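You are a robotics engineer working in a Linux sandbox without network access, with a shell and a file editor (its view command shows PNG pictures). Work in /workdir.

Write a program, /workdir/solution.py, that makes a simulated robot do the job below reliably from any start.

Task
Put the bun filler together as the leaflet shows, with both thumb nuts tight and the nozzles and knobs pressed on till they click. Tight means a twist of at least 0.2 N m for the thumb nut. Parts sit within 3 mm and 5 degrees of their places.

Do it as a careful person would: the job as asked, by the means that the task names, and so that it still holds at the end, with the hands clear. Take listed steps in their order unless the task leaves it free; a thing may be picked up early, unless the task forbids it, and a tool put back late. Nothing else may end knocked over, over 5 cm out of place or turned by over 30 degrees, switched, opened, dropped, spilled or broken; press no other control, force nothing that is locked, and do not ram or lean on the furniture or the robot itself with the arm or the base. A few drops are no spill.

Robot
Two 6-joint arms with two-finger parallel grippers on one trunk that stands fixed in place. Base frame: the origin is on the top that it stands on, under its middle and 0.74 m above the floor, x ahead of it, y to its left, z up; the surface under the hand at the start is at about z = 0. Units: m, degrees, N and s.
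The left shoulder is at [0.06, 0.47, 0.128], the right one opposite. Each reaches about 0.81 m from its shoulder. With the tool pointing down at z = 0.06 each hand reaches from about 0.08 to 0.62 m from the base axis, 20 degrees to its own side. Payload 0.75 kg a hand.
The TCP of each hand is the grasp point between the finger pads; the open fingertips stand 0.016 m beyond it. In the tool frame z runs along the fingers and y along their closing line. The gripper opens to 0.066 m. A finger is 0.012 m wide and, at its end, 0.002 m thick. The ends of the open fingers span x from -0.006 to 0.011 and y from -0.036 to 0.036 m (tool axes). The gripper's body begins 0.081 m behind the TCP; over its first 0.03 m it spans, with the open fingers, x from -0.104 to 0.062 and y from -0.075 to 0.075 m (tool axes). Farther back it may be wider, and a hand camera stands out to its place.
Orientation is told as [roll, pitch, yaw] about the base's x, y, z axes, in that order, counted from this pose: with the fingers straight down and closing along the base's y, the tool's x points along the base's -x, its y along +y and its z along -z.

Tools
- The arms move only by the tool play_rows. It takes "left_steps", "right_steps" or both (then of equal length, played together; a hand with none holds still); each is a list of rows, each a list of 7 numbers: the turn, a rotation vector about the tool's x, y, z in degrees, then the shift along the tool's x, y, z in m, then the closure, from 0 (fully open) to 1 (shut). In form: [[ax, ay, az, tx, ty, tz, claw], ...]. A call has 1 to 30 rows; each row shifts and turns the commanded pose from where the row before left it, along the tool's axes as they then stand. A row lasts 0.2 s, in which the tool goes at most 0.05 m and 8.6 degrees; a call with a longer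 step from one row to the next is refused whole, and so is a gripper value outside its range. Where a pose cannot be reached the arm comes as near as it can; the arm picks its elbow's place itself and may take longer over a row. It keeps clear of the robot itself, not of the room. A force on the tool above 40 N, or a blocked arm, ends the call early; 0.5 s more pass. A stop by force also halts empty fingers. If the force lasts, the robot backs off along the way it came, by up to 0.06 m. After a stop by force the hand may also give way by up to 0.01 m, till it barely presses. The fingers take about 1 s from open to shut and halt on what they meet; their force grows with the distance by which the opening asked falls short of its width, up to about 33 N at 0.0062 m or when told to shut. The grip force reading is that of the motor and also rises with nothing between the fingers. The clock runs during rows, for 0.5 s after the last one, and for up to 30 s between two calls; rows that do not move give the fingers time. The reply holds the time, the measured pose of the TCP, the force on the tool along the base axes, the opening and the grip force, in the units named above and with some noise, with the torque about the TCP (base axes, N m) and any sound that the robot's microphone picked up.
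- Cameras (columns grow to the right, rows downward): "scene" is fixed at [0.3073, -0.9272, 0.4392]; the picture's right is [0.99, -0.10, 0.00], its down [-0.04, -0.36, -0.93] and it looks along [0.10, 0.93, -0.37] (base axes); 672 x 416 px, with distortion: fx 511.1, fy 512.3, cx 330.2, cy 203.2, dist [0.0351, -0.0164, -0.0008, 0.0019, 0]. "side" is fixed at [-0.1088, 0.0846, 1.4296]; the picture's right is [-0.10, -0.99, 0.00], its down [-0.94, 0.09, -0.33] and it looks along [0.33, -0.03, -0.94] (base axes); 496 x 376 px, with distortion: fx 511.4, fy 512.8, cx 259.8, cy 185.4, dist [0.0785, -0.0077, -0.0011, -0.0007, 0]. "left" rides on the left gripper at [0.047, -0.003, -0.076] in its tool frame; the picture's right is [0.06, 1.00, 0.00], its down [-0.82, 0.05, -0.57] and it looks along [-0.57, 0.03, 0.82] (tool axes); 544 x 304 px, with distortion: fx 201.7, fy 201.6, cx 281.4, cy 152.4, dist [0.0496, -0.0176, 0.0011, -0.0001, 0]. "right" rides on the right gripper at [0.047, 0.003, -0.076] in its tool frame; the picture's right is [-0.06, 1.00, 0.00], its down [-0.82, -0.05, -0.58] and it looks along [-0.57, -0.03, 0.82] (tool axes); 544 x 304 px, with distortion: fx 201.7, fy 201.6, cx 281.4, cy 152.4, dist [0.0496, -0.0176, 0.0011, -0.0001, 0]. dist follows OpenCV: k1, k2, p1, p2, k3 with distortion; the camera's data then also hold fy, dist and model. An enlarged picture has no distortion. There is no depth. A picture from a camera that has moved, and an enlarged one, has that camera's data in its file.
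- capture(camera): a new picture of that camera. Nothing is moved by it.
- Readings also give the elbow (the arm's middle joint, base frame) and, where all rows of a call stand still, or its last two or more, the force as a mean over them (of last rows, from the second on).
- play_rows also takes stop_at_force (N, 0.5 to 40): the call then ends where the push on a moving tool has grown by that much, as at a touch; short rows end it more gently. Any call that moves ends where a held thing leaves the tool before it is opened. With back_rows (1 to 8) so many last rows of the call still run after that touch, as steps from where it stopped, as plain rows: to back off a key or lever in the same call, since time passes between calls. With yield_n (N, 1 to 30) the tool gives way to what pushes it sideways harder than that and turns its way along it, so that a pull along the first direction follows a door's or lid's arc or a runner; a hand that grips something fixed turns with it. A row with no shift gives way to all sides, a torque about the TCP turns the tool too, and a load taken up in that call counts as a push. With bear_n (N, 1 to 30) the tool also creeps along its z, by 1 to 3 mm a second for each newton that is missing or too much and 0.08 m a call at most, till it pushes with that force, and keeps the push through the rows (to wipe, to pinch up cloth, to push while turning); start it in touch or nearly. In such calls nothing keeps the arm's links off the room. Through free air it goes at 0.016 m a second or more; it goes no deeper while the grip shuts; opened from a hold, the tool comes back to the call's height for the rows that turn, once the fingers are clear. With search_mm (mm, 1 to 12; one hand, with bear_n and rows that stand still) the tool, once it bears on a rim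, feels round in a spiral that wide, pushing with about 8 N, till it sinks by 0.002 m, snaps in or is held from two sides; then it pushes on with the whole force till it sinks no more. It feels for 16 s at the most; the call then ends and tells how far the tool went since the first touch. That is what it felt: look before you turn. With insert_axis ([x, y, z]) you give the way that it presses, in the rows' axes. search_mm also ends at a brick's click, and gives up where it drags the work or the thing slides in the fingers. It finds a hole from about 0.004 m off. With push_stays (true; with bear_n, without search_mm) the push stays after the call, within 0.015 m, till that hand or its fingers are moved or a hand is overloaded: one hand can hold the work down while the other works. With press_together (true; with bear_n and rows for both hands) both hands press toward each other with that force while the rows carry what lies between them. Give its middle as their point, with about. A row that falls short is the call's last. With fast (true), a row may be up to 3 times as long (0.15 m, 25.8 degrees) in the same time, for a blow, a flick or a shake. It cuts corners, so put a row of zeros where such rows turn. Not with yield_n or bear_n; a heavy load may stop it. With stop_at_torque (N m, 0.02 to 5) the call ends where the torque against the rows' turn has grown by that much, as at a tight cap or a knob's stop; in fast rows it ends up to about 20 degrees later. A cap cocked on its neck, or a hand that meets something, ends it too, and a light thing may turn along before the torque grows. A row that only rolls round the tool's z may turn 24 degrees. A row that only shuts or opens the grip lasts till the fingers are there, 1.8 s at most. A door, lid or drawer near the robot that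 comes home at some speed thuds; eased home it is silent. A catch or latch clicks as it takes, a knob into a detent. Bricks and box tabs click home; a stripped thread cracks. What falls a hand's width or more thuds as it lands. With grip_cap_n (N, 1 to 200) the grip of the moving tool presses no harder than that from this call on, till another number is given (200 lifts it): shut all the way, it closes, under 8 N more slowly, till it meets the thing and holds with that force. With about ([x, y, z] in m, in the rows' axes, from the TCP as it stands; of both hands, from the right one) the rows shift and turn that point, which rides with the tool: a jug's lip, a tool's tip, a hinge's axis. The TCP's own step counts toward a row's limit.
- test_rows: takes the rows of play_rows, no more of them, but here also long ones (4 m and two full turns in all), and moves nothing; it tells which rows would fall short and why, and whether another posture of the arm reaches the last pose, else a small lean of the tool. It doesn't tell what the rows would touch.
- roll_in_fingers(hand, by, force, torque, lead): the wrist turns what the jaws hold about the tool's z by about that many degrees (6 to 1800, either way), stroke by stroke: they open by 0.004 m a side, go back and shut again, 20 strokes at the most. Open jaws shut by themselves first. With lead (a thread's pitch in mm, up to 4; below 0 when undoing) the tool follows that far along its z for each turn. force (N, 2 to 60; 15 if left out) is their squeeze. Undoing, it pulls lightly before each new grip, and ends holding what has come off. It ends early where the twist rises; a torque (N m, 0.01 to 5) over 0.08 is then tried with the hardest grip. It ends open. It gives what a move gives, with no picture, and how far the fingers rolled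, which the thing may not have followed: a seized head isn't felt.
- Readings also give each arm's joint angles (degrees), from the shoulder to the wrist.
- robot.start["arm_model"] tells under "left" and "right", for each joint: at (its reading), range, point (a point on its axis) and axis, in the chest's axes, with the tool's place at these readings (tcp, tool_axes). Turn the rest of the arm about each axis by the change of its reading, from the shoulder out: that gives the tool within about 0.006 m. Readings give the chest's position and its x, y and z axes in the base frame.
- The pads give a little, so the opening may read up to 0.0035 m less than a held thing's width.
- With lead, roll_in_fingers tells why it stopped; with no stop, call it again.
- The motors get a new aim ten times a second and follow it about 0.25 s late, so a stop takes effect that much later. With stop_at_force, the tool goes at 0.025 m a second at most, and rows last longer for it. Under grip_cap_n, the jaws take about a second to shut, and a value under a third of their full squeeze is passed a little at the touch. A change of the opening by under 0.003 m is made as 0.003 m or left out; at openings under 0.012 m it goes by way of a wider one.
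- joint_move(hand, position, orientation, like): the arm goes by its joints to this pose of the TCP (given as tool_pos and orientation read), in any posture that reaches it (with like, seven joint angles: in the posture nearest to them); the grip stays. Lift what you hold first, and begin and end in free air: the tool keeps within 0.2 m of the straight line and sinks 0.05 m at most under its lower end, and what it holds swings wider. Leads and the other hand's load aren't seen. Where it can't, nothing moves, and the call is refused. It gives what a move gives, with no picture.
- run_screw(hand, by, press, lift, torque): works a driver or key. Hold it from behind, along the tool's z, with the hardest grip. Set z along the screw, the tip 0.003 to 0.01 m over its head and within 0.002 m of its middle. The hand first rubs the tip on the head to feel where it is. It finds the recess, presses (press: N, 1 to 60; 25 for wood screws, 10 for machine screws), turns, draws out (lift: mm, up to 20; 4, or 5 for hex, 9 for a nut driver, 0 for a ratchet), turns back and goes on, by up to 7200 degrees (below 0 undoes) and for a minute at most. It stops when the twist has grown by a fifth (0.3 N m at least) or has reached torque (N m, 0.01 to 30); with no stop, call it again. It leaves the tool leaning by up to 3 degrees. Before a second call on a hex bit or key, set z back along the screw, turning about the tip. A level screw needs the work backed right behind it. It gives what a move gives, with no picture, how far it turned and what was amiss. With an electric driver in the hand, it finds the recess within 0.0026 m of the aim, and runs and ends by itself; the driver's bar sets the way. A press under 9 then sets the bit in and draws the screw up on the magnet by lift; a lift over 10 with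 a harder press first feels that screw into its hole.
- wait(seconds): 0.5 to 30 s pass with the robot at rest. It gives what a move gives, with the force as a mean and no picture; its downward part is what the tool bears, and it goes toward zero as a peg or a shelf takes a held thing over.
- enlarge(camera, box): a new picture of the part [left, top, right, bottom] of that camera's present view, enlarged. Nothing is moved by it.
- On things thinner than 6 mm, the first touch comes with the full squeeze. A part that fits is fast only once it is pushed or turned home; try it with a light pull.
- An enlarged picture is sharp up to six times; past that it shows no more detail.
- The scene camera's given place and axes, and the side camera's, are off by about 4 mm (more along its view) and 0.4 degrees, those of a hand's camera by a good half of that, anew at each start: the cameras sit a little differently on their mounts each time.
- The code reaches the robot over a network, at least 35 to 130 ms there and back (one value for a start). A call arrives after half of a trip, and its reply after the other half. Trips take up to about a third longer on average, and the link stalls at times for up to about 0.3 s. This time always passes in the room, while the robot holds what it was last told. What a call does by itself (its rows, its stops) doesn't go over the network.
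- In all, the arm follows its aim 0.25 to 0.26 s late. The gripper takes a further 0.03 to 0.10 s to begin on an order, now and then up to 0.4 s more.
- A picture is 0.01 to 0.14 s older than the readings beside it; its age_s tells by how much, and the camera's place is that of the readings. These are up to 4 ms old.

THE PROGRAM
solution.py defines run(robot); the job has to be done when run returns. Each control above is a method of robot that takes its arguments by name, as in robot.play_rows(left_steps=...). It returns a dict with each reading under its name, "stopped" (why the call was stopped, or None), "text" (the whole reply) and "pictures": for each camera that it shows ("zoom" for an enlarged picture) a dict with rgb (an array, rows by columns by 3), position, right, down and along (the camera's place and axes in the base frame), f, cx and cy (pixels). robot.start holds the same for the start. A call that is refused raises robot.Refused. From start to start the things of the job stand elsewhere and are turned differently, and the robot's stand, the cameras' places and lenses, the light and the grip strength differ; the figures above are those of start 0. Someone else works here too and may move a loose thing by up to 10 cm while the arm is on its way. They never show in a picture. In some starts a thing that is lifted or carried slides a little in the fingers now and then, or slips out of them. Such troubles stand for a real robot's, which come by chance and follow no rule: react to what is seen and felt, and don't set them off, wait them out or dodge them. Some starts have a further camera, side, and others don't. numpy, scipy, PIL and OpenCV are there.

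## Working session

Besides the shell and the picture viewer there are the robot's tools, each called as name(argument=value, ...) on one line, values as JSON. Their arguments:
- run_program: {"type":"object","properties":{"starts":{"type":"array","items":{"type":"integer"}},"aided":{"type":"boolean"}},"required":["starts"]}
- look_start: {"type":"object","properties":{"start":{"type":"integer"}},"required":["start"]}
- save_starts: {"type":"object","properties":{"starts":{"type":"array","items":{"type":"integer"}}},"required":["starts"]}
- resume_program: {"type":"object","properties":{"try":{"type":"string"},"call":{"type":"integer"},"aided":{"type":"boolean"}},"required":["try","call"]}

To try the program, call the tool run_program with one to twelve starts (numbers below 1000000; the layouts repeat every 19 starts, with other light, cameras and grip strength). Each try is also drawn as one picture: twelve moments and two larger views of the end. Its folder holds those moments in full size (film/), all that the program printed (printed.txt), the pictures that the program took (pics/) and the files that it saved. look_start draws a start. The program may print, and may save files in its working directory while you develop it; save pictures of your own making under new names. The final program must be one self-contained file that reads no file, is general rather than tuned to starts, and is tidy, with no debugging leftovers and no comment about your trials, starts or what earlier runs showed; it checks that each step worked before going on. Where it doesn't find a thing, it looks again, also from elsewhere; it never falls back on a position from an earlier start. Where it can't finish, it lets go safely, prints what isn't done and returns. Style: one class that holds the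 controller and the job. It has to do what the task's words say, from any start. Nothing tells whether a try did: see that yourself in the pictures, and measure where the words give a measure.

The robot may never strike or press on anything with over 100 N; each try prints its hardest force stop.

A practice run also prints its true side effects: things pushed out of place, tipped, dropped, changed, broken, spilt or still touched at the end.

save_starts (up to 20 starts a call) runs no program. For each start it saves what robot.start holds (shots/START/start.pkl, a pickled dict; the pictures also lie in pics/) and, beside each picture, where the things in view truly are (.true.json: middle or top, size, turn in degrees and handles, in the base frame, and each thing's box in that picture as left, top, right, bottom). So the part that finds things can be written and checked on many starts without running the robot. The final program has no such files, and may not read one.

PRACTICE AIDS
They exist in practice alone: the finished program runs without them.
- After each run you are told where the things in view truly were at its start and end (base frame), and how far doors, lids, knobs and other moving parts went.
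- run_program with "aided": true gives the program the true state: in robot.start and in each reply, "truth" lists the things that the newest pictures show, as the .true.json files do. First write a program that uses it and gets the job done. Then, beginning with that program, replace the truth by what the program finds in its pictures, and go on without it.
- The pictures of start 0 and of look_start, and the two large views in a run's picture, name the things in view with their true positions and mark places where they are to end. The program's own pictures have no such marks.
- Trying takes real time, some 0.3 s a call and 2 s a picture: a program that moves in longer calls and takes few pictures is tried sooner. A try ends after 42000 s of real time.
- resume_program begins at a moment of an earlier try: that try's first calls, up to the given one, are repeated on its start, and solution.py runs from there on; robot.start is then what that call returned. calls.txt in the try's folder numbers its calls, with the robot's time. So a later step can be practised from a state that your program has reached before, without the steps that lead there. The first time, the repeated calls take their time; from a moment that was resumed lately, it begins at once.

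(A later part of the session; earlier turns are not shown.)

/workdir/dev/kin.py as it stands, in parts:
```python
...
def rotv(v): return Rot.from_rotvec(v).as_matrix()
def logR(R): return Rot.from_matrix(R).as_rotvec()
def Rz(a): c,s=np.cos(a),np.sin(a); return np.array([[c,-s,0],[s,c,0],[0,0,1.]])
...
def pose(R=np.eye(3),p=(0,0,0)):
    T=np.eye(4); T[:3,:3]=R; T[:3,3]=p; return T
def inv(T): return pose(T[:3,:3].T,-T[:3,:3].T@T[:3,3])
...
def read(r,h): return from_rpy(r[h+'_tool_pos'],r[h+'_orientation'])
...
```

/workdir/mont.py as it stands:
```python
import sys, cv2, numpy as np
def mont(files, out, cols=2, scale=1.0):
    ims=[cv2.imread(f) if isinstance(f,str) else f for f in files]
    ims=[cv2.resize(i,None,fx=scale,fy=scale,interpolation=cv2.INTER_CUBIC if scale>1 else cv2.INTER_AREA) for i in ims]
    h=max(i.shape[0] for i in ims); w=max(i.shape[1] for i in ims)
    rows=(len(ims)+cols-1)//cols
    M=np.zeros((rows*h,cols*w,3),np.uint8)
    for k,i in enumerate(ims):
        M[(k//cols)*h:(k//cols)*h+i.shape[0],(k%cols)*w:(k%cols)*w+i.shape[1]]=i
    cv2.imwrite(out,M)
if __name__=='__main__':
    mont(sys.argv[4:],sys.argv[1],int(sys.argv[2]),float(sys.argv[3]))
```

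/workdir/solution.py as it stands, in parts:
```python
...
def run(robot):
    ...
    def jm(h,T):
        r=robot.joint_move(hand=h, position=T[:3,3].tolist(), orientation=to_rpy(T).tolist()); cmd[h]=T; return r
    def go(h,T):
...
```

```bash
cd /workdir/dev; cat > vis.py <<'EOF'
import numpy as np, cv2
from kin import *
def unit(v): return v/np.maximum(np.linalg.norm(v,axis=-1,keepdims=True),1e-12)
def move(T,P): return P@T[:3,:3].T+T[:3,3]
def twist(x): return pose(rotv(x[3:]),x[:3])

class Lathe:
    def __init__(s,profile,at=(0,0,0),step=1.6,plain=()):
        s.at=np.array(at,float)/1000; s.rz=np.array(profile,float)/1000; s.step=step/1000
        d=np.diff(s.rz,axis=0); s.length=np.hypot(*d.T); s.n=np.c_[d[:,1],-d[:,0]]/s.length[:,None]
        s.R=s.rz[:,0].max(); s.lo=s.rz[:,1].min(); s.hi=s.rz[:,1].max()
        P=[];T=[];A=[];B=[];W=[]
        closed=np.allclose(s.rz[0],s.rz[-1])
        for i,(r,z) in enumerate(s.rz[:-1] if closed else s.rz):
            if r<1e-4: continue
            a=(i-1)%len(d) if closed else max(i-1,0); b=min(i,len(d)-1)
            k=int(np.clip(2*np.pi*r/s.step,16,90)); th=(np.arange(k)+0.37)*2*np.pi/k; c,si=np.cos(th),np.sin(th)
            P.append(np.c_[r*c,r*si,z+0*c]); T.append(np.c_[-si,c,0*c])
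            A.append(np.c_[s.n[a,0]*c,s.n[a,0]*si,s.n[a,1]+0*c]); B.append(np.c_[s.n[b,0]*c,s.n[b,0]*si,s.n[b,1]+0*c])
            crease=0 if i in plain or min(s.length[a],s.length[b])<0.0016 else (0.6 if a==b or s.n[a]@s.n[b]<0.9 else 0)
            concave=s.n[a,0]*s.n[b,1]-s.n[a,1]*s.n[b,0]<0
            W.append(np.c_[crease+0*c,(0 if concave or a==b else 1)+0*c])
        s.P,s.T,s.A,s.B,s.W=map(np.vstack,(P,T,A,B,W))
        s.sides=[(i,(np.arange(k)+0.5)/k) for i in range(len(d)) if s.n[i,0]>0.2 and s.length[i]>0.002 for k in [int(np.clip(s.length[i]/s.step,2,30))]]
    def edges(s,eye):
        o=eye-s.at; v=unit(o-s.P); fa=(v*s.A).sum(1); fb=(v*s.B).sum(1)
        w=np.where((fa>0)&(fb>0),s.W[:,0],np.where((fa>0)|(fb>0),s.W[:,1],0))
        P,T,N,W=[s.P],[s.T],[unit(s.A+s.B)],[w]
        rho=np.hypot(o[0],o[1])+1e-9; az=np.arctan2(o[1],o[0])
        for i,u in s.sides:
            (r0,z0),(r1,z1),(nr,nz)=s.rz[i],s.rz[i+1],s.n[i]
            c=(r0-nz*(o[2]-z0)/nr)/rho
            if abs(c)>=1: continue
            for th in (az+np.arccos(c),az-np.arccos(c)):
                e=np.array([np.cos(th),np.sin(th)]); r=r0+(r1-r0)*u
                P.append(np.c_[r[:,None]*e,z0+(z1-z0)*u]); T.append(np.tile([*(-nz*e),nr],(len(u),1))); N.append(np.tile([*(nr*e),nz],(len(u),1))); W.append(np.ones(len(u)))
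        return np.vstack(P)+s.at,np.vstack(T),np.vstack(N),np.concatenate(W)
    def hides(s,eye,P):
        o=eye-s.at; D=P-eye; out=np.zeros(len(P),bool)
        c=np.array([0,0,(s.lo+s.hi)/2])-o; dd=(D*D).sum(1); t=np.clip(D@c/dd,0,1)
        k=np.flatnonzero(((D*t[:,None]-c)**2).sum(1)<s.R**2+(s.hi-s.lo)**2/4+1e-7)
        if not len(k): return out
        D=D[k]; r0,z0=s.rz[:-1].T; dr,dz=np.diff(s.rz,axis=0).T
        dz=np.where(np.abs(dz)<1e-6,1e-6,dz)
        a2=(D[:,:2]**2).sum(1)[:,None]; b2=(D[:,:2]@o[:2])[:,None]; c2=o[:2]@o[:2]
        m0=r0*dz+dr*(o[2]-z0); m1=dr*D[:,2:]
        A=dz*dz*a2-m1*m1; B=dz*dz*b2-m0*m1; C=dz*dz*c2-m0*m0
        disc=B*B-A*C; root=np.sqrt(np.maximum(disc,0)); hit=np.zeros(len(k),bool); A=np.where(A==0,1e-30,A)
        for t in ((-B-root)/A,(-B+root)/A):
            u=(o[2]+t*D[:,2:]-z0)/dz
            hit|=((disc>=0)&(t>0)&(t<1)&(u>=0)&(u<=1)).any(1)
        out[k]=hit
        return out

class Slab:
    def __init__(s,size,lo,hi,holes=(),at=(0,0),step=2.5,foot=1.0):
        s.lo=np.array([at[0]-size[0]/2,at[1]-size[1]/2,lo])/1000; s.hi=np.array([at[0]+size[0]/2,at[1]+size[1]/2,hi])/1000
        s.holes=np.array(holes,float).reshape(-1,3)/1000
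        P=[];T=[];A=[];B=[];W=[]; E=np.eye(3)
        for i in range(3):
            j,k=(i+1)%3,(i+2)%3; n=int(np.clip((s.hi[i]-s.lo[i])*1000/step,2,90)); u=(np.arange(n)+0.5)/n
            for sj in (-1,1):
                for sk in (-1,1):
                    p=np.zeros((n,3)); p[:,i]=s.lo[i]+u*(s.hi[i]-s.lo[i]); p[:,j]=(s.hi if sj>0 else s.lo)[j]; p[:,k]=(s.hi if sk>0 else s.lo)[k]
                    P.append(p); T.append(np.tile(E[i],(n,1))); A.append(np.tile(sj*E[j],(n,1))); B.append(np.tile(sk*E[k],(n,1)))
                    W.append(np.tile([0.4,foot if i<2 and p[0,2]==s.lo[2] else 1.0],(n,1)))
        for x,y,r in s.holes:
            n=int(np.clip(2*np.pi*r*1000/1.6,16,60)); th=np.arange(n)*2*np.pi/n; c,si=np.cos(th),np.sin(th)
            for z,sg in ((s.lo[2],-1),(s.hi[2],1)):
                P.append(np.c_[x+r*c,y+r*si,z+0*c]); T.append(np.c_[-si,c,0*c]); A.append(np.c_[-c,-si,0*c]); B.append(np.tile(sg*E[2],(n,1))); W.append(np.tile([0.6,1.0],(n,1)))
        s.P,s.T,s.A,s.B,s.W=map(np.vstack,(P,T,A,B,W))
    def edges(s,eye):
        v=eye-s.P; fa=(v*s.A).sum(1); fb=(v*s.B).sum(1)
        return s.P,s.T,unit(s.A+s.B),np.where((fa>0)&(fb>0),s.W[:,0],np.where((fa>0)|(fb>0),s.W[:,1],0))
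    def hides(s,eye,P):
        D=P-eye; D=np.where(D==0,1e-12,D); a,b=(s.lo-eye)/D,(s.hi-eye)/D
        t0=np.minimum(a,b).max(1); t1=np.minimum(np.maximum(a,b).min(1),1)
        hit=(t0<t1)&(t1>0)
        for x,y,r in s.holes:
            hit&=~np.all([np.hypot(eye[0]+t*D[:,0]-x,eye[1]+t*D[:,1]-y)<r for t in (t0,t1)],0)
        return hit

class Tile:
    def __init__(s,pic):
        rgb=pic['rgb']; s.f=float(pic['f']); s.c=np.array([pic['cx'],pic['cy']],float)-0.5
        s.T=pose(np.c_[pic['right'],pic['down'],pic['along']],pic['position'])
        U,_,V=np.linalg.svd(s.T[:3,:3]); s.T[:3,:3]=U@V
        s.rgb=rgb; s.h,s.w=rgb.shape[:2]
        g=cv2.GaussianBlur(np.log(rgb.astype(np.float32)+25),(0,0),0.7)
        s.gx=cv2.Scharr(g,cv2.CV_32F,1,0)/32; s.gy=cv2.Scharr(g,cv2.CV_32F,0,1)/32
        s.noise=float(np.median(np.abs(s.gx[::3,::3]))*1.5)
        s.dark=cv2.dilate(cv2.erode((cv2.blur(rgb,(3,3)).max(2)<38).astype(np.uint8),np.ones((3,3))),np.ones((7,7)))>0
    def project(s,X): return X[...,:2]/np.maximum(X[...,2:],1e-4)*s.f+s.c
    def inside(s,uv,m=2): return (uv[...,0]>m)&(uv[...,0]<s.w-1-m)&(uv[...,1]>m)&(uv[...,1]<s.h-1-m)
    def profiles(s,uv,n,reach):
        t=n@np.array([[0,1.],[-1,0]]); o=np.arange(-reach,reach+1,dtype=np.float32)
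        gx=gy=0
        for side in (-1.3,0,1.3):
            m=((uv+side*t)[:,None]+o[None,:,None]*n[:,None]).astype(np.float32)
            gx=gx+cv2.remap(s.gx,m,None,cv2.INTER_LINEAR); gy=gy+cv2.remap(s.gy,m,None,cv2.INTER_LINEAR)
        nx,ny=n[:,0,None,None].astype(np.float32),n[:,1,None,None].astype(np.float32)
        a=np.sqrt(((gx*nx+gy*ny)**2).sum(2))/5.2; b=np.sqrt(((gy*nx-gx*ny)**2).sum(2))/5.2
        return a,b
    def peaks(s,uv,n,reach,keep=5):
        a,b=s.profiles(uv,n,reach+1)
        l,m,r=a[:,:-2],a[:,1:-1],a[:,2:]
        g=np.maximum(m-1.3*b[:,1:-1]-0.8*s.noise,0); g=np.where((m>l)&(m>=r),g*g/(g*g+(2*s.noise+0.002)**2),0)
        off=np.arange(-reach,reach+1)+0.5*(r-l)/np.maximum(2*m-l-r,1e-9)
        g=g*(0.7+0.3*m/np.maximum(m.max(1,keepdims=True),1e-9))
        k=np.argsort(-g,1)[:,:keep]
        return np.take_along_axis(off,k,1).clip(-99,99),np.take_along_axis(g,k,1)

def outline(shapes,T,others=()):
    """T: body to camera. others: (shapes, T) that may hide it."""
    eye=inv(T)[:3,3]
    P,Tg,N,W=(np.concatenate(x) for x in zip(*(sh.edges(eye) for sh in shapes)))
    k=W>0; P,Tg,N,W=P[k],Tg[k],N[k],W[k]
    L=P+N*0.00015+unit(eye-P)*0.0003; k=np.ones(len(P),bool)
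    for sh in shapes: k[k]=~sh.hides(eye,L[k])
    for group,U in others:
        V=inv(U)@T; e=move(V,eye)
        for sh in group: k[k]=~sh.hides(e,move(V,L[k]))
    return P[k],Tg[k],W[k]

def measure(tile,T,P,Tg,W,reach,dark=True):
    X=move(T,P); uv=tile.project(X); k=tile.inside(uv)&(X[:,2]>0.02)
    d=tile.project(X+Tg@T[:3,:3].T*1e-4)-uv; ln=np.linalg.norm(d,axis=1); k&=ln>0.2e-4*tile.f/np.maximum(X[:,2],0.02)
    if dark: k[k]=~tile.dark[uv[k,1].round().astype(int),uv[k,0].round().astype(int)]
    n=unit(d[k])@np.array([[0,1.],[-1,0]])
    if not k.any(): return None
    off,g=tile.peaks(uv[k],n,reach)
    return dict(P=P[k],W=W[k],n=n,s=(uv[k]*n).sum(1)[:,None]+off,g=g,tile=tile)

def solve(ms,T,T0,info,sigmas):
    """Twist is taken in the body frame."""
    for sg in sigmas:
        H=np.zeros((6,6)); b=np.zeros(6); tot=0; good=0
        for m in ms:
            tile=m['tile']; X=move(T,m['P']); n=m['n']
            r=m['s']-(tile.project(X)*n).sum(1)[:,None]
            w=m['g']*np.exp(-0.5*(r/sg)**2); sw=w.sum(1)
            mean=(w*r).sum(1)/(sw+1e-12); wt=m['W']*sw/(sw+0.25)
            G=np.c_[n,-(n*X[:,:2]).sum(1)/X[:,2]]*(tile.f/X[:,2:])@T[:3,:3]
            J=np.c_[G,np.cross(m['P'],G)]
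            H+=J.T@(J*wt[:,None]); b+=J.T@(wt*mean)
            m['r']=mean; m['wt']=wt; m['hit']=w.max(1); tot+=m['W'].sum(); good+=m['W']@m['hit']
        H/=sg*sg*4; b/=sg*sg*4
        D=inv(T0)@T; e=np.r_[D[:3,3],logR(D[:3,:3])]
        T=T@twist(np.linalg.solve(H+info,b-info@e))
    return T,H,good/max(tot,1e-9),tot

def fit(tiles,shapes,T,info,others=(),reaches=(10,5,3),dark=True):
    T0=T
    for i,reach in enumerate(reaches):
        E=outline(shapes,T,others)
        ms=[m for t in tiles for m in [measure(t,T,*E,reach,dark)] if m]
        if not ms: return T,np.zeros((6,6)),0,0,[]
        T,H,q,n=solve(ms,T,T0,info,np.geomspace(reach*0.5,max(reach*0.2,0.7),8))
    return T,H,q,n,ms

def draw(m,T,scale=1):
    tile=m['tile']; im=np.ascontiguousarray(tile.rgb[:,:,::-1])
    im=cv2.resize(im,None,fx=scale,fy=scale,interpolation=cv2.INTER_CUBIC)
    uv=(tile.project(move(T,m['P']))+0.5)*scale-0.5
    for p,h in zip(uv,m.get('hit',np.ones(len(uv)))):
        cv2.circle(im,tuple((p*16).round().astype(int)),12,(0,255,0) if h>0.4 else (0,0,255),-1,cv2.LINE_AA,4)
    return im
EOF
cat > shapes0.py <<'EOF'
from vis import *
BP=dict(top=33,ring=42,ro=13.5,ri=10.6,x1=32,x2=86,yb=16,yf=-40,s1=-26,s2=144,ys=16,col=40,rc=11,rs=4,st=65,hx=-112,hy=0,hr=50,hi=47.5,ht=151,hc=82,hn=45,rn=18,L=330,Wd=125,bot=3,hci=82)
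def base(p):
    g=type('G',(),p)
    S=[Slab((g.L,g.Wd),g.bot,g.top,step=4,foot=0.5)]
    for x in (g.x1,g.x2):
        for y in (g.yb,g.yf):
            S.append(Lathe([(g.ro,g.top),(g.ro,g.ring),(g.ri,g.ring),(g.ri,g.top)],(x,y,0)))
    for x in (g.s1,g.s2):
        S.append(Lathe([(g.rc,g.top),(g.rc,g.col),(g.rs,g.col),(g.rs,g.st-1),(g.rs-1,g.st),(0,g.st)],(x,g.ys,0)))
    S.append(Lathe([(g.rn,g.top),(g.rn,g.hn),(g.hr,g.hc),(g.hr,g.ht),(g.hi,g.ht),(g.hi,g.hci),(0,g.hn)],(g.hx,g.hy,0),step=3))
    return S
EOF
cat > t1.py <<'EOF'
from shapes0 import *
import json,sys
sys.path.insert(0,'..')
from mont import mont
def load(f):
    j=json.load(open(f+'.json')); j['rgb']=cv2.imread(f+'.png')[:,:,::-1].copy(); return Tile(j)
if __name__=='__main__':
  B=pose(Rz(np.radians(-90)),[0.404,0.005,0]); S=base(BP); ims=[]
  for ns in (('052','053'),('061','062')):
    tiles=[load(f'../runs/004_start0/pics/{n}_zoom') for n in ns]
    T=inv(tiles[0].T)@B
    info=np.diag(1/np.array([.01,.01,.01,.02,.02,.02])**2)
    T,H,q,n,ms=fit(tiles,S,T,info,reaches=(30,20,10,5,3),dark=False)
    print(q,n,(tiles[0].T@T)[:3,3],np.degrees(logR((tiles[0].T@T)[:3,:3])))
    ims+=[draw(m,T,1.5) for m in ms]
  mont(ims,'../v/a.png',2,1)
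EOF
python3 t1.py
```

```text
0.2770654456545631 1090.8 [ 0.40405346  0.00813795 -0.00557593] [ -1.751767     0.91390527 -89.55982032]
0.5283073418106518 1370.6999999999998 [0.40298914 0.00469088 0.00773126] [ -1.33944856   0.97358026 -89.44701582]
```

View /workdir/v/a.png

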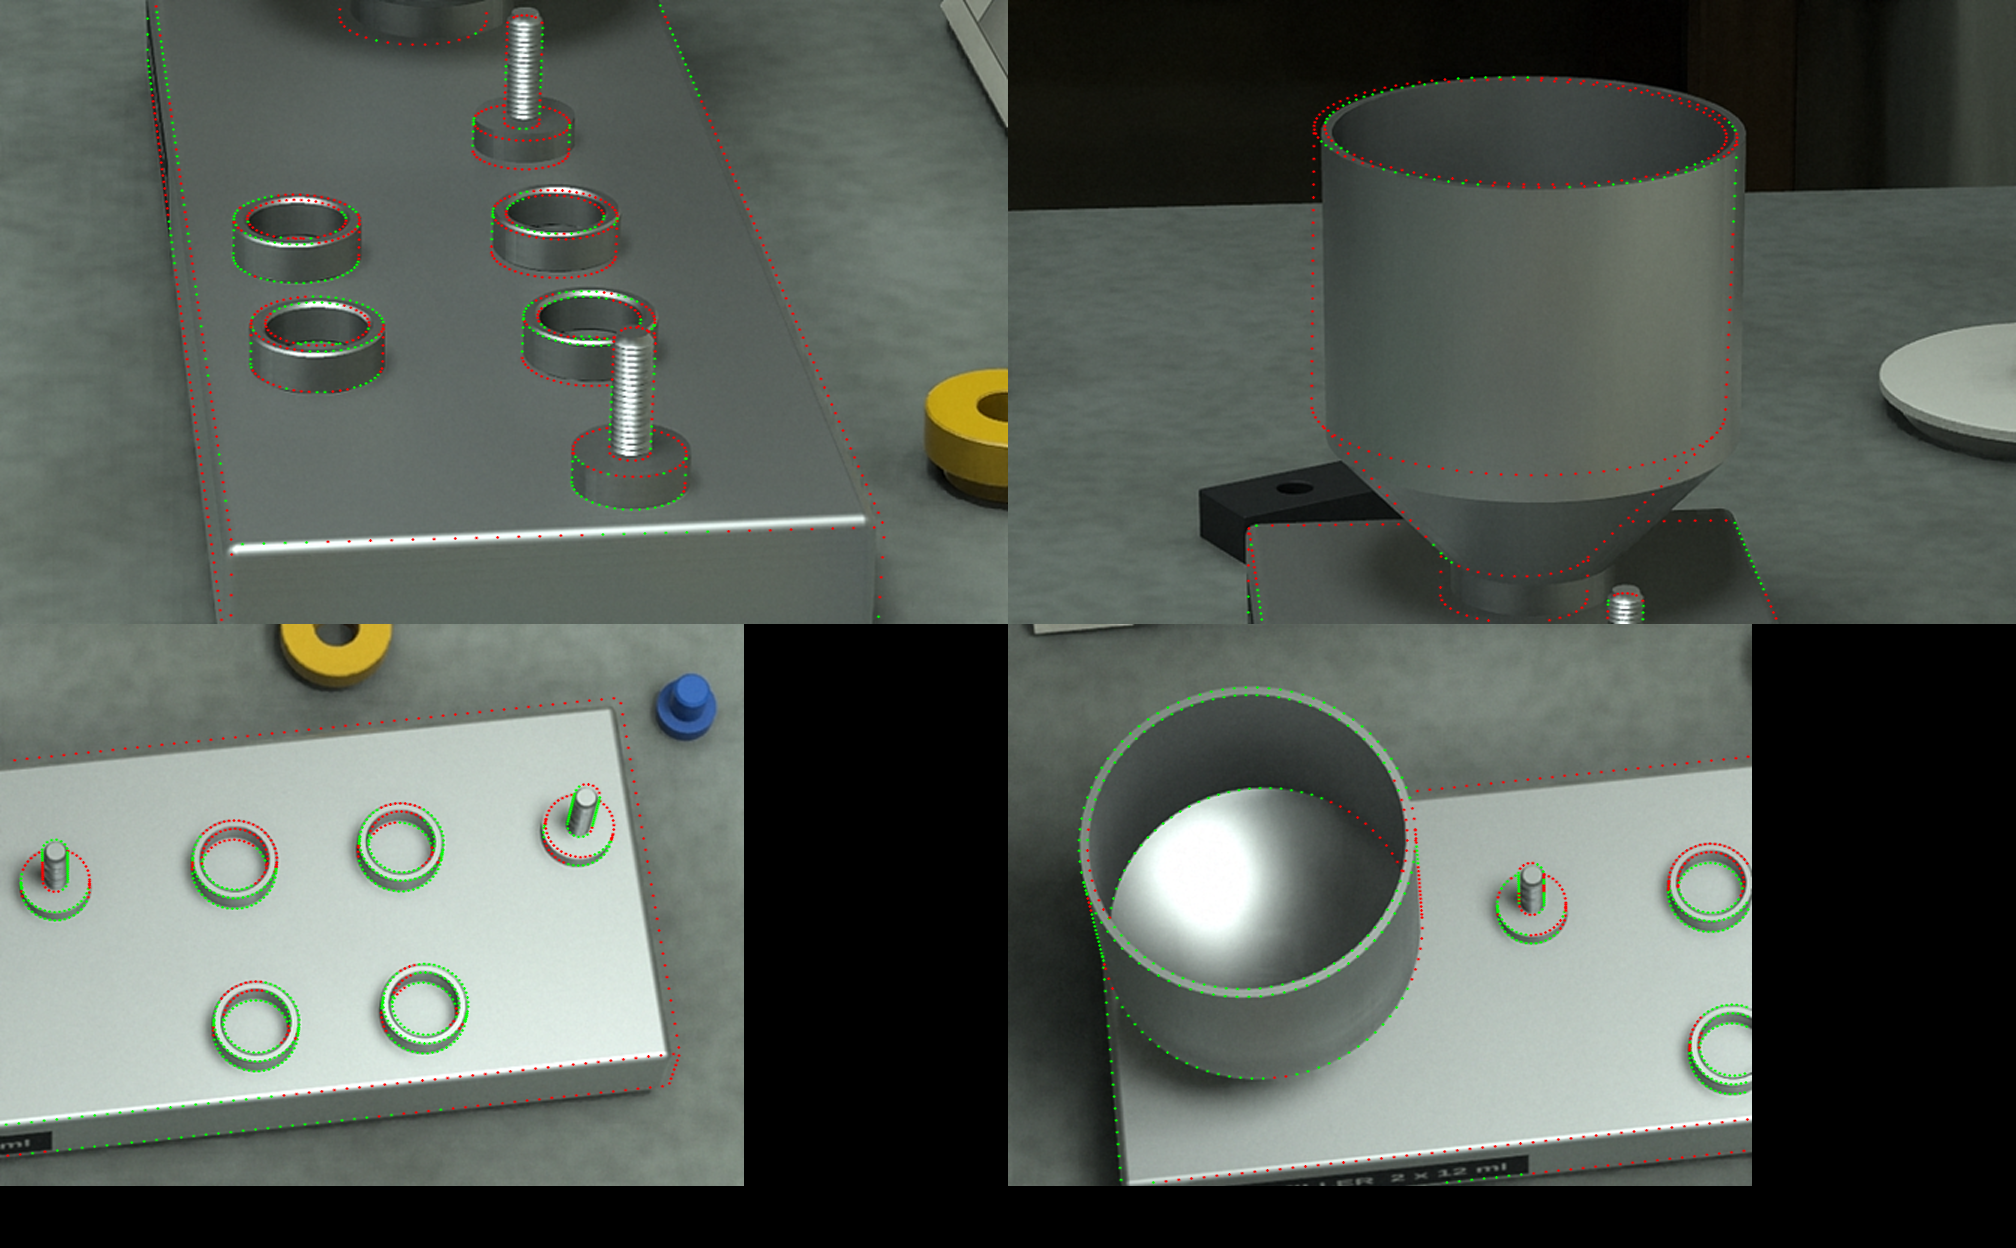

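```bash
cd /workdir/dev; python3 - <<'EOF'
import re
s=open('vis.py').read()
s=s.replace("def __init__(s,size,lo,hi,holes=(),at=(0,0),step=2.5,foot=1.0):\n","def __init__(s,size,lo,hi,holes=(),at=(0,0),step=2.5,foot=1.0,round=0.0):\n        s.round=round/1000\n")
s=s.replace("""        return s.P,s.T,unit(s.A+s.B),np.where((fa>0)&(fb>0),s.W[:,0],np.where((fa>0)|(fb>0),s.W[:,1],0))
    def hides(s,eye,P):
        D=P-eye; D=np.where(D==0,1e-12,D); a,b=(s.lo-eye)/D,(s.hi-eye)/D""","""        both=(fa>0)&(fb>0); N=np.where(both[:,None],unit(s.A+s.B),unit(np.abs(fb)[:,None]*s.A+np.abs(fa)[:,None]*s.B))
        return s.P+s.round*(N-s.A-s.B),s.T,N,np.where(both,s.W[:,0]*(0.3 if s.round else 1),np.where((fa>0)|(fb>0),s.W[:,1],0))
    def hides(s,eye,P):
        D=P-eye; D=np.where(D==0,1e-12,D); a,b=(s.lo+s.round/3-eye)/D,(s.hi-s.round/3-eye)/D""")
s=s.replace("    def profiles(s,","""    def edge_map(s,slack):
        xx,yy,xy=(cv2.GaussianBlur(a.sum(2),(0,0),0.8) for a in (s.gx*s.gx,s.gy*s.gy,s.gx*s.gy))
        c,d=xx-yy,2*xy; m=np.hypot(c,d)+1e-12; e=m/(m+6*np.median(m[::3,::3]))
        disc=cv2.getStructuringElement(cv2.MORPH_ELLIPSE,(2*slack+1,)*2)
        M=np.stack([cv2.GaussianBlur(cv2.dilate((e*np.maximum((c*np.cos(a)+d*np.sin(a))/m,0)**2).astype(np.float32),disc),(0,0),0.5+slack/2) for a in np.arange(8)*np.pi/4])
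        M=M-0.6*np.roll(M,4,0)
        M[:,s.dark]=0.1
        return M
    def profiles(s,""")
s+='''
def match(tile,M,Ts,P,Tg,W):
    """Ts: n x 4 x 4, body to camera."""
    R=Ts[:,:3,:3].astype(np.float32); X=P.astype(np.float32)@R.transpose(0,2,1)+Ts[:,None,:3,3].astype(np.float32); D=Tg.astype(np.float32)@R.transpose(0,2,1)
    uv=tile.project(X); d=D[...,:2]*X[...,2:]-X[...,:2]*D[...,2:]
    b=np.round(np.arctan2(d[...,0],-d[...,1])*8/np.pi).astype(int)%8
    k=tile.inside(uv)&(X[...,2]>0.02); uv=np.where(k[...,None],uv+0.5,0).astype(int)
    return np.where(k,M[b,uv[...,1],uv[...,0]],0.1)@W/W.sum()
def poses(R,p):
    T=np.zeros((max(len(R),len(p)),4,4)); T[:,:3,:3]=R; T[:,:3,3]=p; T[:,3,3]=1; return T
'''
open('vis.py','w').write(s)
s=open('shapes0.py').read()
s=s.replace("step=4,foot=0.5)","step=4,foot=0.5,round=g.rd)").replace("hci=82","hci=78,rd=2.5").replace("hc=82","hc=76").replace("hy=0","hy=2").replace("rn=18","rn=20")
open('shapes0.py','w').write(s)
EOF
cat > bundle.py <<'EOF'
from vis import *
def raw(shapes,eye): return [np.concatenate(x) for x in zip(*(sh.edges(eye) for sh in shapes))]
def bundle(make,p,free,views,sched,sig0=2.0,verbose=True):
    """views: dict(tiles,T,T0,info,others)"""
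    p=dict(p); p0=dict(p); nf=len(free)
    for reach,sg in sched:
        S=make(p); Sd=[make({**p,**{k:p[k]+1e-3}}) for k in free]
        HS=np.eye(nf)/sig0**2; bS=-np.array([p[k]-p0[k] for k in free])/sig0**2; keep=[]; Q=[]
        for v in views:
            T=v['T']; eye=inv(T)[:3,3]
            P,Tg,N,W=raw(S,eye)
            dP=[]
            for sd in Sd:
                Pd=raw(sd,eye)[0]
                dP.append((Pd-P)/1e-3 if Pd.shape==P.shape else 0*P)
            dP=np.stack(dP,2)
            L=P+N*0.00015+unit(eye-P)*0.0003; k=W>0
            for sh in S: k[k]=~sh.hides(eye,L[k])
            for group,U in v.get('others',()):
                V=inv(U)@T; e=move(V,eye)
                for sh in group: k[k]=~sh.hides(e,move(V,L[k]))
            idx=np.flatnonzero(k); H=np.zeros((6+nf,6+nf)); b=np.zeros(6+nf); ms=[]; good=tot=0
            for tile in v['tiles']:
                m=measure(tile,T,P[idx],Tg[idx],idx.astype(float),reach,v.get('dark',True))
                if not m: continue
                i=m['W'].astype(int); m['W']=W[i]; X=move(T,m['P']); n=m['n']
                r=m['s']-(tile.project(X)*n).sum(1)[:,None]
                w=m['g']*np.exp(-0.5*(r/sg)**2); sw=w.sum(1); mean=(w*r).sum(1)/(sw+1e-12); wt=m['W']*sw/(sw+0.25)/(4*sg*sg)
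                G=np.c_[n,-(n*X[:,:2]).sum(1)/X[:,2]]*(tile.f/X[:,2:])@T[:3,:3]
                J=np.c_[G,np.cross(m['P'],G),np.einsum('ni,nik->nk',G,dP[i])]
                H+=J.T@(J*wt[:,None]); b+=J.T@(wt*mean); m['hit']=w.max(1); ms.append(m); good+=m['W']@m['hit']; tot+=m['W'].sum()
            D=inv(v['T0'])@T; e=np.r_[D[:3,3],logR(D[:3,:3])]
            A=H[:6,:6]+v['info']; a=b[:6]-v['info']@e; Ai=np.linalg.inv(A); C=H[:6,6:]
            HS+=H[6:,6:]-C.T@Ai@C; bS+=b[6:]-C.T@Ai@a; keep.append((Ai,a,C)); v['ms']=ms; v['q']=good/max(tot,1); Q.append(v['q'])
        x=np.linalg.solve(HS,bS)
        for k,d in zip(free,x): p[k]+=d
        for v,(Ai,a,C) in zip(views,keep): v['T']=v['T']@twist(Ai@(a-C@x))
    sd=np.sqrt(np.diag(np.linalg.inv(HS)))
    if verbose: print('q',np.round(np.mean(Q),3),' '.join(f'{k}={p[k]:.2f}({s:.2f})' for k,s in zip(free,sd)))
    return p
EOF
cat > t2.py <<'EOF'
from shapes0 import *
from bundle import *
from t1 import load, mont
import pickle,time
B=pose(Rz(np.radians(-90)),[0.404,0.005,0])
views=[]
for ns in (('052','053'),('061','062')):
    tiles=[load(f'../runs/004_start0/pics/{n}_zoom') for n in ns]
    T=inv(tiles[0].T)@B
    views.append(dict(tiles=tiles,T=T,T0=T,info=np.diag(1/np.array([.008,.008,.008,.008,.008,.008])**2),dark=False))
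free=[k for k in BP if k not in('L','Wd','ht')]
p=bundle(base,BP,free,views,[(30,12)]*3+[(20,8)]*3+[(10,4)]*5+[(6,2)]*6+[(4,1)]*6)
mont([draw(m,v['T'],1.5) for v in views for m in v['ms']],'../v/a.png',2,1)
pickle.dump((p,views),open('base_fit.pkl','wb'))
EOF
python3 t2.py
```

```text
q 0.668 top=36.13(0.20) ring=44.49(0.19) ro=13.34(0.05) ri=11.16(0.06) x1=33.87(0.17) x2=87.90(0.19) yb=17.90(0.13) yf=-38.30(0.12) s1=-25.35(0.21) s2=144.60(0.26) ys=17.49(0.13) col=42.96(0.22) rc=11.48(0.08) rs=1.01(0.10) st=62.37(0.77) hx=-111.71(0.30) hy=5.36(0.17) hr=50.07(0.08) hi=47.58(0.11) hc=76.00(2.00) hn=44.06(0.33) rn=19.99(0.26) bot=4.02(0.76) hci=78.38(0.80) rd=4.40(0.43)
```

View /workdir/v/a.png

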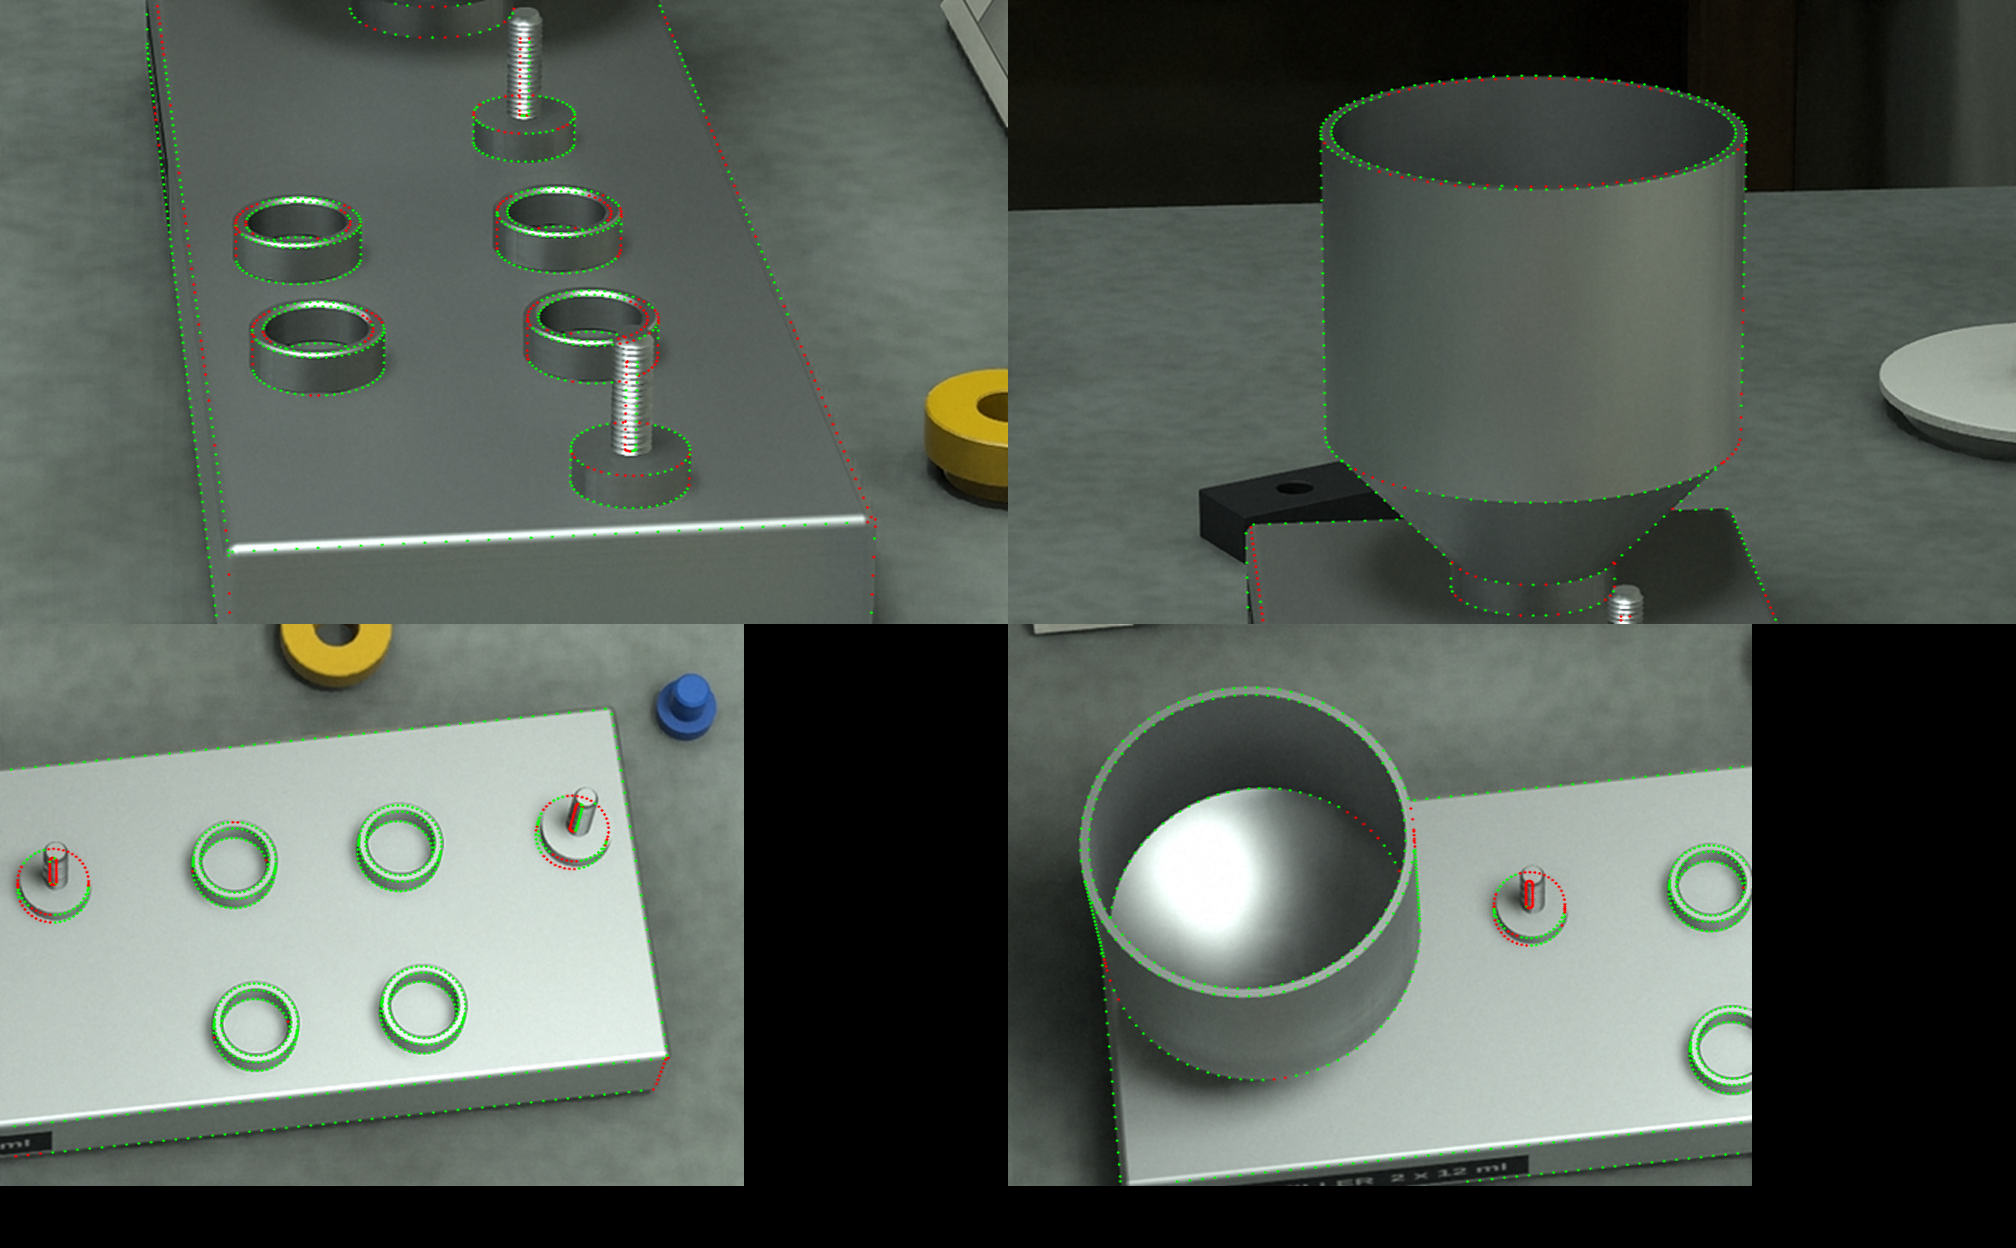

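```bash
cd /workdir/dev; cat > t3.py <<'EOF'
from shapes0 import *
from bundle import *
from t1 import load, mont
import pickle,time
np.set_printoptions(precision=2,suppress=True,linewidth=200)
p,views=pickle.load(open('base_fit.pkl','rb'))
p.update(s1=-24,s2=146,ys=18,rs=4,st=68,hc=76.1)
free=[k for k in BP if k not in('L','Wd','ht')]
p=bundle(base,p,free,views,[(6,2)]*3+[(4,1)]*6)
S=base(p)
out=[];ims=[]
for st,c in ((0,[0.404,0.005,0]),(19,[0.404,0.005,0]),(3,[0.397,-0.03,0])):
  B=pose(Rz(np.radians(-90)),c)
  L=pickle.load(open(f'../runs/006_start{st}/log.pkl','rb'))
  for i,l in enumerate(L):
    t0=time.time()
    tiles=[Tile(x) for x in l['P']]; T=inv(tiles[0].T)@B
    M=tiles[0].edge_map(2)
    P,Tg,W=outline(S,T); k=slice(None,None,4)
    g=np.radians(np.arange(-8,8.1,0.7)); g2=np.radians(np.arange(-6,6.1,1.5))
    rv=np.stack(np.meshgrid(g,g,g2),-1).reshape(-1,3)
    Ts=poses(rotv(rv),np.zeros((1,3)))@T
    sc=match(tiles[0],M,Ts,P[k],Tg[k],W[k]); T1=Ts[sc.argmax()]; t1=time.time()
    info=np.diag(1/np.array([.01,.01,.01,.05,.05,.05])**2)
    T2,H,q,n,ms=fit(tiles[:1],S,T1,info,reaches=(6,4))
    T2,H,q,n,ms=fit(tiles,S,T2,info,reaches=(5,3,3))
    Ct=B@inv(T2); Cr=tiles[0].T; Tr=read(l['r'],l['h']); Tt=Ct@inv(Cr)@Tr
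    print(st,i,l['h'][0],'%.2f %.2f %4d'%(sc.max(),q,n),'dp',(Tt[:3,3]-Tr[:3,3])*1000,'dr(tool)',np.degrees(logR(Tr[:3,:3].T@Tt[:3,:3])),'q',np.degrees(ik(l['h'],Tr)).round(0),'dq',np.degrees(ik(l['h'],Tt)-ik(l['h'],Tr))) if st==0 else None
    out.append(dict(st=st,i=i,h=l['h'],T=T2,H=H,q=q,n=n,Tr=Tr,Cr=Cr,cmd=l['cmd'],B=B))
    if st==0 and i in (0,3,15,18,20,25): ims+=[draw(m,T2,1) for m in ms]
print(t1-t0,time.time()-t1)
mont(ims,'../v/a.png',4,0.9)
pickle.dump((p,views,out),open('base_fit2.pkl','wb'))
EOF
python3 t3.py
```

```text
q 0.697 top=36.34(0.23) ring=44.53(0.21) ro=13.50(0.05) ri=11.04(0.06) x1=34.04(0.17) x2=88.02(0.19) yb=17.80(0.13) yf=-38.30(0.12) s1=-24.20(0.19) s2=146.04(0.25) ys=17.65(0.14) col=43.53(0.25) rc=11.41(0.08) rs=3.89(0.07) st=68.29(0.27) hx=-111.60(0.30) hy=5.48(0.17) hr=50.08(0.09) hi=47.55(0.12) hc=76.13(0.23) hn=44.17(0.35) rn=20.13(0.29) bot=3.85(0.76) hci=78.29(0.81) rd=4.85(0.46)
0 0 r 0.40 0.46  669 dp [-4.4   4.09  6.25] dr(tool) [-3.16 -2.14  3.03] q [55.  7. 78. 14. 96. -3.] dq [-0.74 -1.17  0.93  3.25 -1.61  2.7 ]
0 1 r 0.61 0.44 1917 dp [0.57 2.02 6.58] dr(tool) [-1.87 -3.19  4.27] q [ 39.  -6. 100.  16.  71. -29.] dq [-1.5  -0.95  0.76  3.78 -1.31  1.65]
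0 2 r 0.63 0.42 1931 dp [-3.59  1.1   4.3 ] dr(tool) [-2.79 -2.6   3.31] q [47. 12. 71.  8. 88. -5.] dq [-0.94 -2.01  2.56  3.15 -2.77  2.15]
0 3 r 0.52 0.48 1632 dp [-3.5   3.74  6.3 ] dr(tool) [-0.95 -3.2   4.49] q [ 55. -21. 110.  -1.  68. -51.] dq [-1.33 -0.58 -0.36  3.86 -0.36  1.84]
0 4 r 0.61 0.49 1697 dp [-2.97  3.47  2.3 ] dr(tool) [-1.93 -3.22  4.2 ] q [ 53. -22. 112.  -9.  73. -39.] dq [-1.86 -0.65  0.08  4.33 -0.95  1.05]
0 5 r 0.60 0.39 1677 dp [-4.04  2.54  1.86] dr(tool) [-2.18 -3.1   3.79] q [ 44.   7.  83.  -2.  84. -23.] dq [-0.94 -1.66  1.98  3.3  -2.41  2.47]
0 6 r 0.65 0.47 1036 dp [-4.08  3.42  5.94] dr(tool) [-3.77  0.2   3.5 ] q [61.  1. 93.  2. 85. 25.] dq [-1.09 -0.84  0.06  3.52 -0.6   2.16]
0 7 r 0.61 0.58 1554 dp [-1.84 -1.29  2.41] dr(tool) [-3.6   0.87  2.98] q [ 61.  41.  34. -12.  97.  43.] dq [-1.07 -3.48  5.68  3.4  -4.22  2.6 ]
0 8 r 0.61 0.48 1664 dp [1.41 0.14 5.09] dr(tool) [-1.62 -3.45  3.28] q [ 41.  27.  51.   4.  91. -44.] dq [-1.56 -0.77  0.71  3.86 -1.17  1.8 ]
0 9 r 0.60 0.50  998 dp [-1.49  5.82 13.63] dr(tool) [-3.41  1.23  4.44] q [ 56.  -9. 100.  15.  80.  36.] dq [-1.23 -0.01 -1.81  3.59  0.97  3.23]
0 10 r 0.58 0.48 1517 dp [-3.39 -0.35  2.2 ] dr(tool) [-3.23  0.42  4.14] q [ 74.  18.  73. -13.  73.  40.] dq [-0.84 -1.54  1.85  3.08 -2.28  2.45]
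0 11 r 0.48 0.47  967 dp [-5.53  1.18  1.42] dr(tool) [-3.05  0.21  4.2 ] q [71.  8. 89. -9. 72. 40.] dq [-0.44 -1.34  1.55  2.65 -2.13  2.95]
0 12 r 0.66 0.51 1710 dp [-3.96  1.43  0.51] dr(tool) [-3.55 -1.46  3.91] q [ 62. -11. 102. -17.  78.  -1.] dq [-1.57 -1.03  0.52  4.02 -1.33  1.39]
0 13 r 0.67 0.50 1886 dp [-3.91  0.19  2.02] dr(tool) [-2.73  0.73  4.57] q [ 73.   6.  87. -19.  66.  41.] dq [-0.76 -0.99  0.69  3.11 -1.22  2.5 ]
0 14 r 0.44 0.54 1136 dp [-1.41 -0.09  3.26] dr(tool) [-3.69 -1.14  3.58] q [49. 39. 52. -0. 87. 16.] dq [-1.09 -2.41  3.78  3.26 -3.51  2.21]
0 15 r 0.44 0.47  892 dp [-2.53 -0.11  3.04] dr(tool) [-3.72  1.52  3.63] q [55. 35. 62. -0. 84. 54.] dq [-1.08 -2.26  3.39  3.4  -3.3   2.07]
0 16 r 0.53 0.40 1381 dp [-0.92  1.64  4.36] dr(tool) [-0.63 -3.34  4.68] q [ 47.  22.  83.  -0.  67. -58.] dq [-1.14 -0.92  0.8   3.65 -1.15  2.07]
0 17 r 0.37 0.37 1012 dp [-2.87  3.09  5.92] dr(tool) [-0.26 -2.92  4.76] q [ 50.  18.  87.  -0.  68. -62.] dq [-0.67 -0.93  0.39  2.99 -0.64  2.95]
0 18 r 0.52 0.42 1439 dp [-1.41  1.23  4.  ] dr(tool) [-3.05 -1.45  4.56] q [51. 21. 83. -0. 69.  0.] dq [-1.09 -1.14  1.18  3.42 -1.53  2.21]
0 19 r 0.47 0.45 1225 dp [-0.56  1.22  3.78] dr(tool) [-3.12 -1.95  4.16] q [52. 32. 67. -0. 76. -8.] dq [-1.18 -1.17  1.43  3.58 -1.77  2.06]
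0 20 r 0.41 0.47 1025 dp [-2.69 -0.86  2.73] dr(tool) [-3.39  1.76  3.4 ] q [48. 39. 51.  0. 89. 62.] dq [-1.01 -2.88  4.65  3.11 -4.    2.21]
0 21 r 0.40 0.43  918 dp [-1.9  -0.45  2.8 ] dr(tool) [-3.16  1.69  4.59] q [52. 22. 86. -0. 64. 64.] dq [-1.12 -1.72  2.42  3.43 -2.79  1.92]
0 22 l 0.53 0.53 1199 dp [-2.01 -0.89 -2.61] dr(tool) [ 2.   -1.03 -3.63] q [-66. -25. 116.  18.  72.   2.] dq [ 1.24 -0.63  0.77 -2.52 -1.49 -1.72]
0 23 l 0.57 0.50 1010 dp [ 0.59  1.14 -0.98] dr(tool) [ 1.91  1.09 -2.75] q [-61.  28.  52. -10.  98. -64.] dq [ 0.86 -1.45  2.84 -1.83 -2.46 -1.85]
0 24 l 0.66 0.55 1676 dp [2.96 1.12 1.38] dr(tool) [ 2.22  0.54 -3.72] q [-41.  -0.  91. -16.  67. -44.] dq [ 1.4  -0.44  0.93 -2.73 -1.24 -1.27]
0 25 l 0.53 0.48 1406 dp [ 1.04 -9.79  8.97] dr(tool) [ 1.69  1.03 -3.56] q [-55.  28.  47.  -0.  87.  13.] dq [  0.04   5.86 -12.11  -1.47   7.59  -3.66]
0 26 l 0.54 0.44 1339 dp [ 9.89 -6.93 13.88] dr(tool) [ 5.03  1.36 -3.6 ] q [-60.  28.  52.   4.  83.  22.] dq [  2.22   9.03 -19.01  -4.79  13.03  -1.19]
0 27 l 0.57 0.53 1709 dp [-0.42 -0.44 -0.64] dr(tool) [ 2.02  0.25 -3.78] q [-68. -18. 107.   8.  67. -37.] dq [ 1.24 -0.59  0.79 -2.46 -1.39 -1.69]
0 28 l 0.58 0.53 1489 dp [-1.7  -8.26  8.83] dr(tool) [ 1.32 -0.12 -3.07] q [-49.  35.  36. -13. 101.  40.] dq [ -0.34   6.42 -13.52  -1.54   7.55  -5.41]
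0 29 l 0.57 0.48  868 dp [-2.4  -3.38 -1.25] dr(tool) [ 2.22 -0.54 -3.15] q [-63.   2.  89.   1.  96.  -4.] dq [ 0.59 -0.13  0.35 -2.1  -0.96 -2.76]
0 30 l 0.54 0.52 1290 dp [ 0.77 -0.59 -1.15] dr(tool) [ 1.47  0.79 -3.62] q [-68.   8.  79.  -5.  68. -63.] dq [ 0.72 -0.47  1.22 -1.82 -1.64 -2.2 ]
0 31 l 0.40 0.60  699 dp [-0.14 -0.5  -2.58] dr(tool) [ 2.2   0.03 -3.03] q [-62.  14.  73.  13.  93. -27.] dq [ 0.84 -0.69  1.2  -1.95 -1.69 -2.4 ]
0 32 l 0.52 0.49  851 dp [-3.1  -2.02 -2.09] dr(tool) [ 2.09 -1.01 -3.23] q [-67.  -2.  95.  15.  90.  13.] dq [ 0.65 -0.24  0.31 -2.21 -0.81 -2.58]
0 33 l 0.60 0.55  912 dp [-3.15 -2.05 -3.52] dr(tool) [ 1.22 -1.76 -3.28] q [-59.   1.  93.  14.  86.  34.] dq [ 0.48 -0.47  0.95 -1.99 -1.39 -2.75]
0 34 l 0.64 0.51  979 dp [-1.37 -2.33  0.24] dr(tool) [ 2.35 -0.1  -3.24] q [-56.   2.  87. -11.  94. -22.] dq [ 0.76 -0.46  0.77 -2.08 -1.17 -2.58]
0 35 l 0.61 0.49 1366 dp [ 3.15 -1.7   3.69] dr(tool) [ 1.65 -1.64 -4.01] q [-34.  -4.  97. -19.  66.  28.] dq [ 1.2   0.21 -0.26 -2.87 -0.24 -1.79]
0.21030306816101074 0.07246065139770508
```

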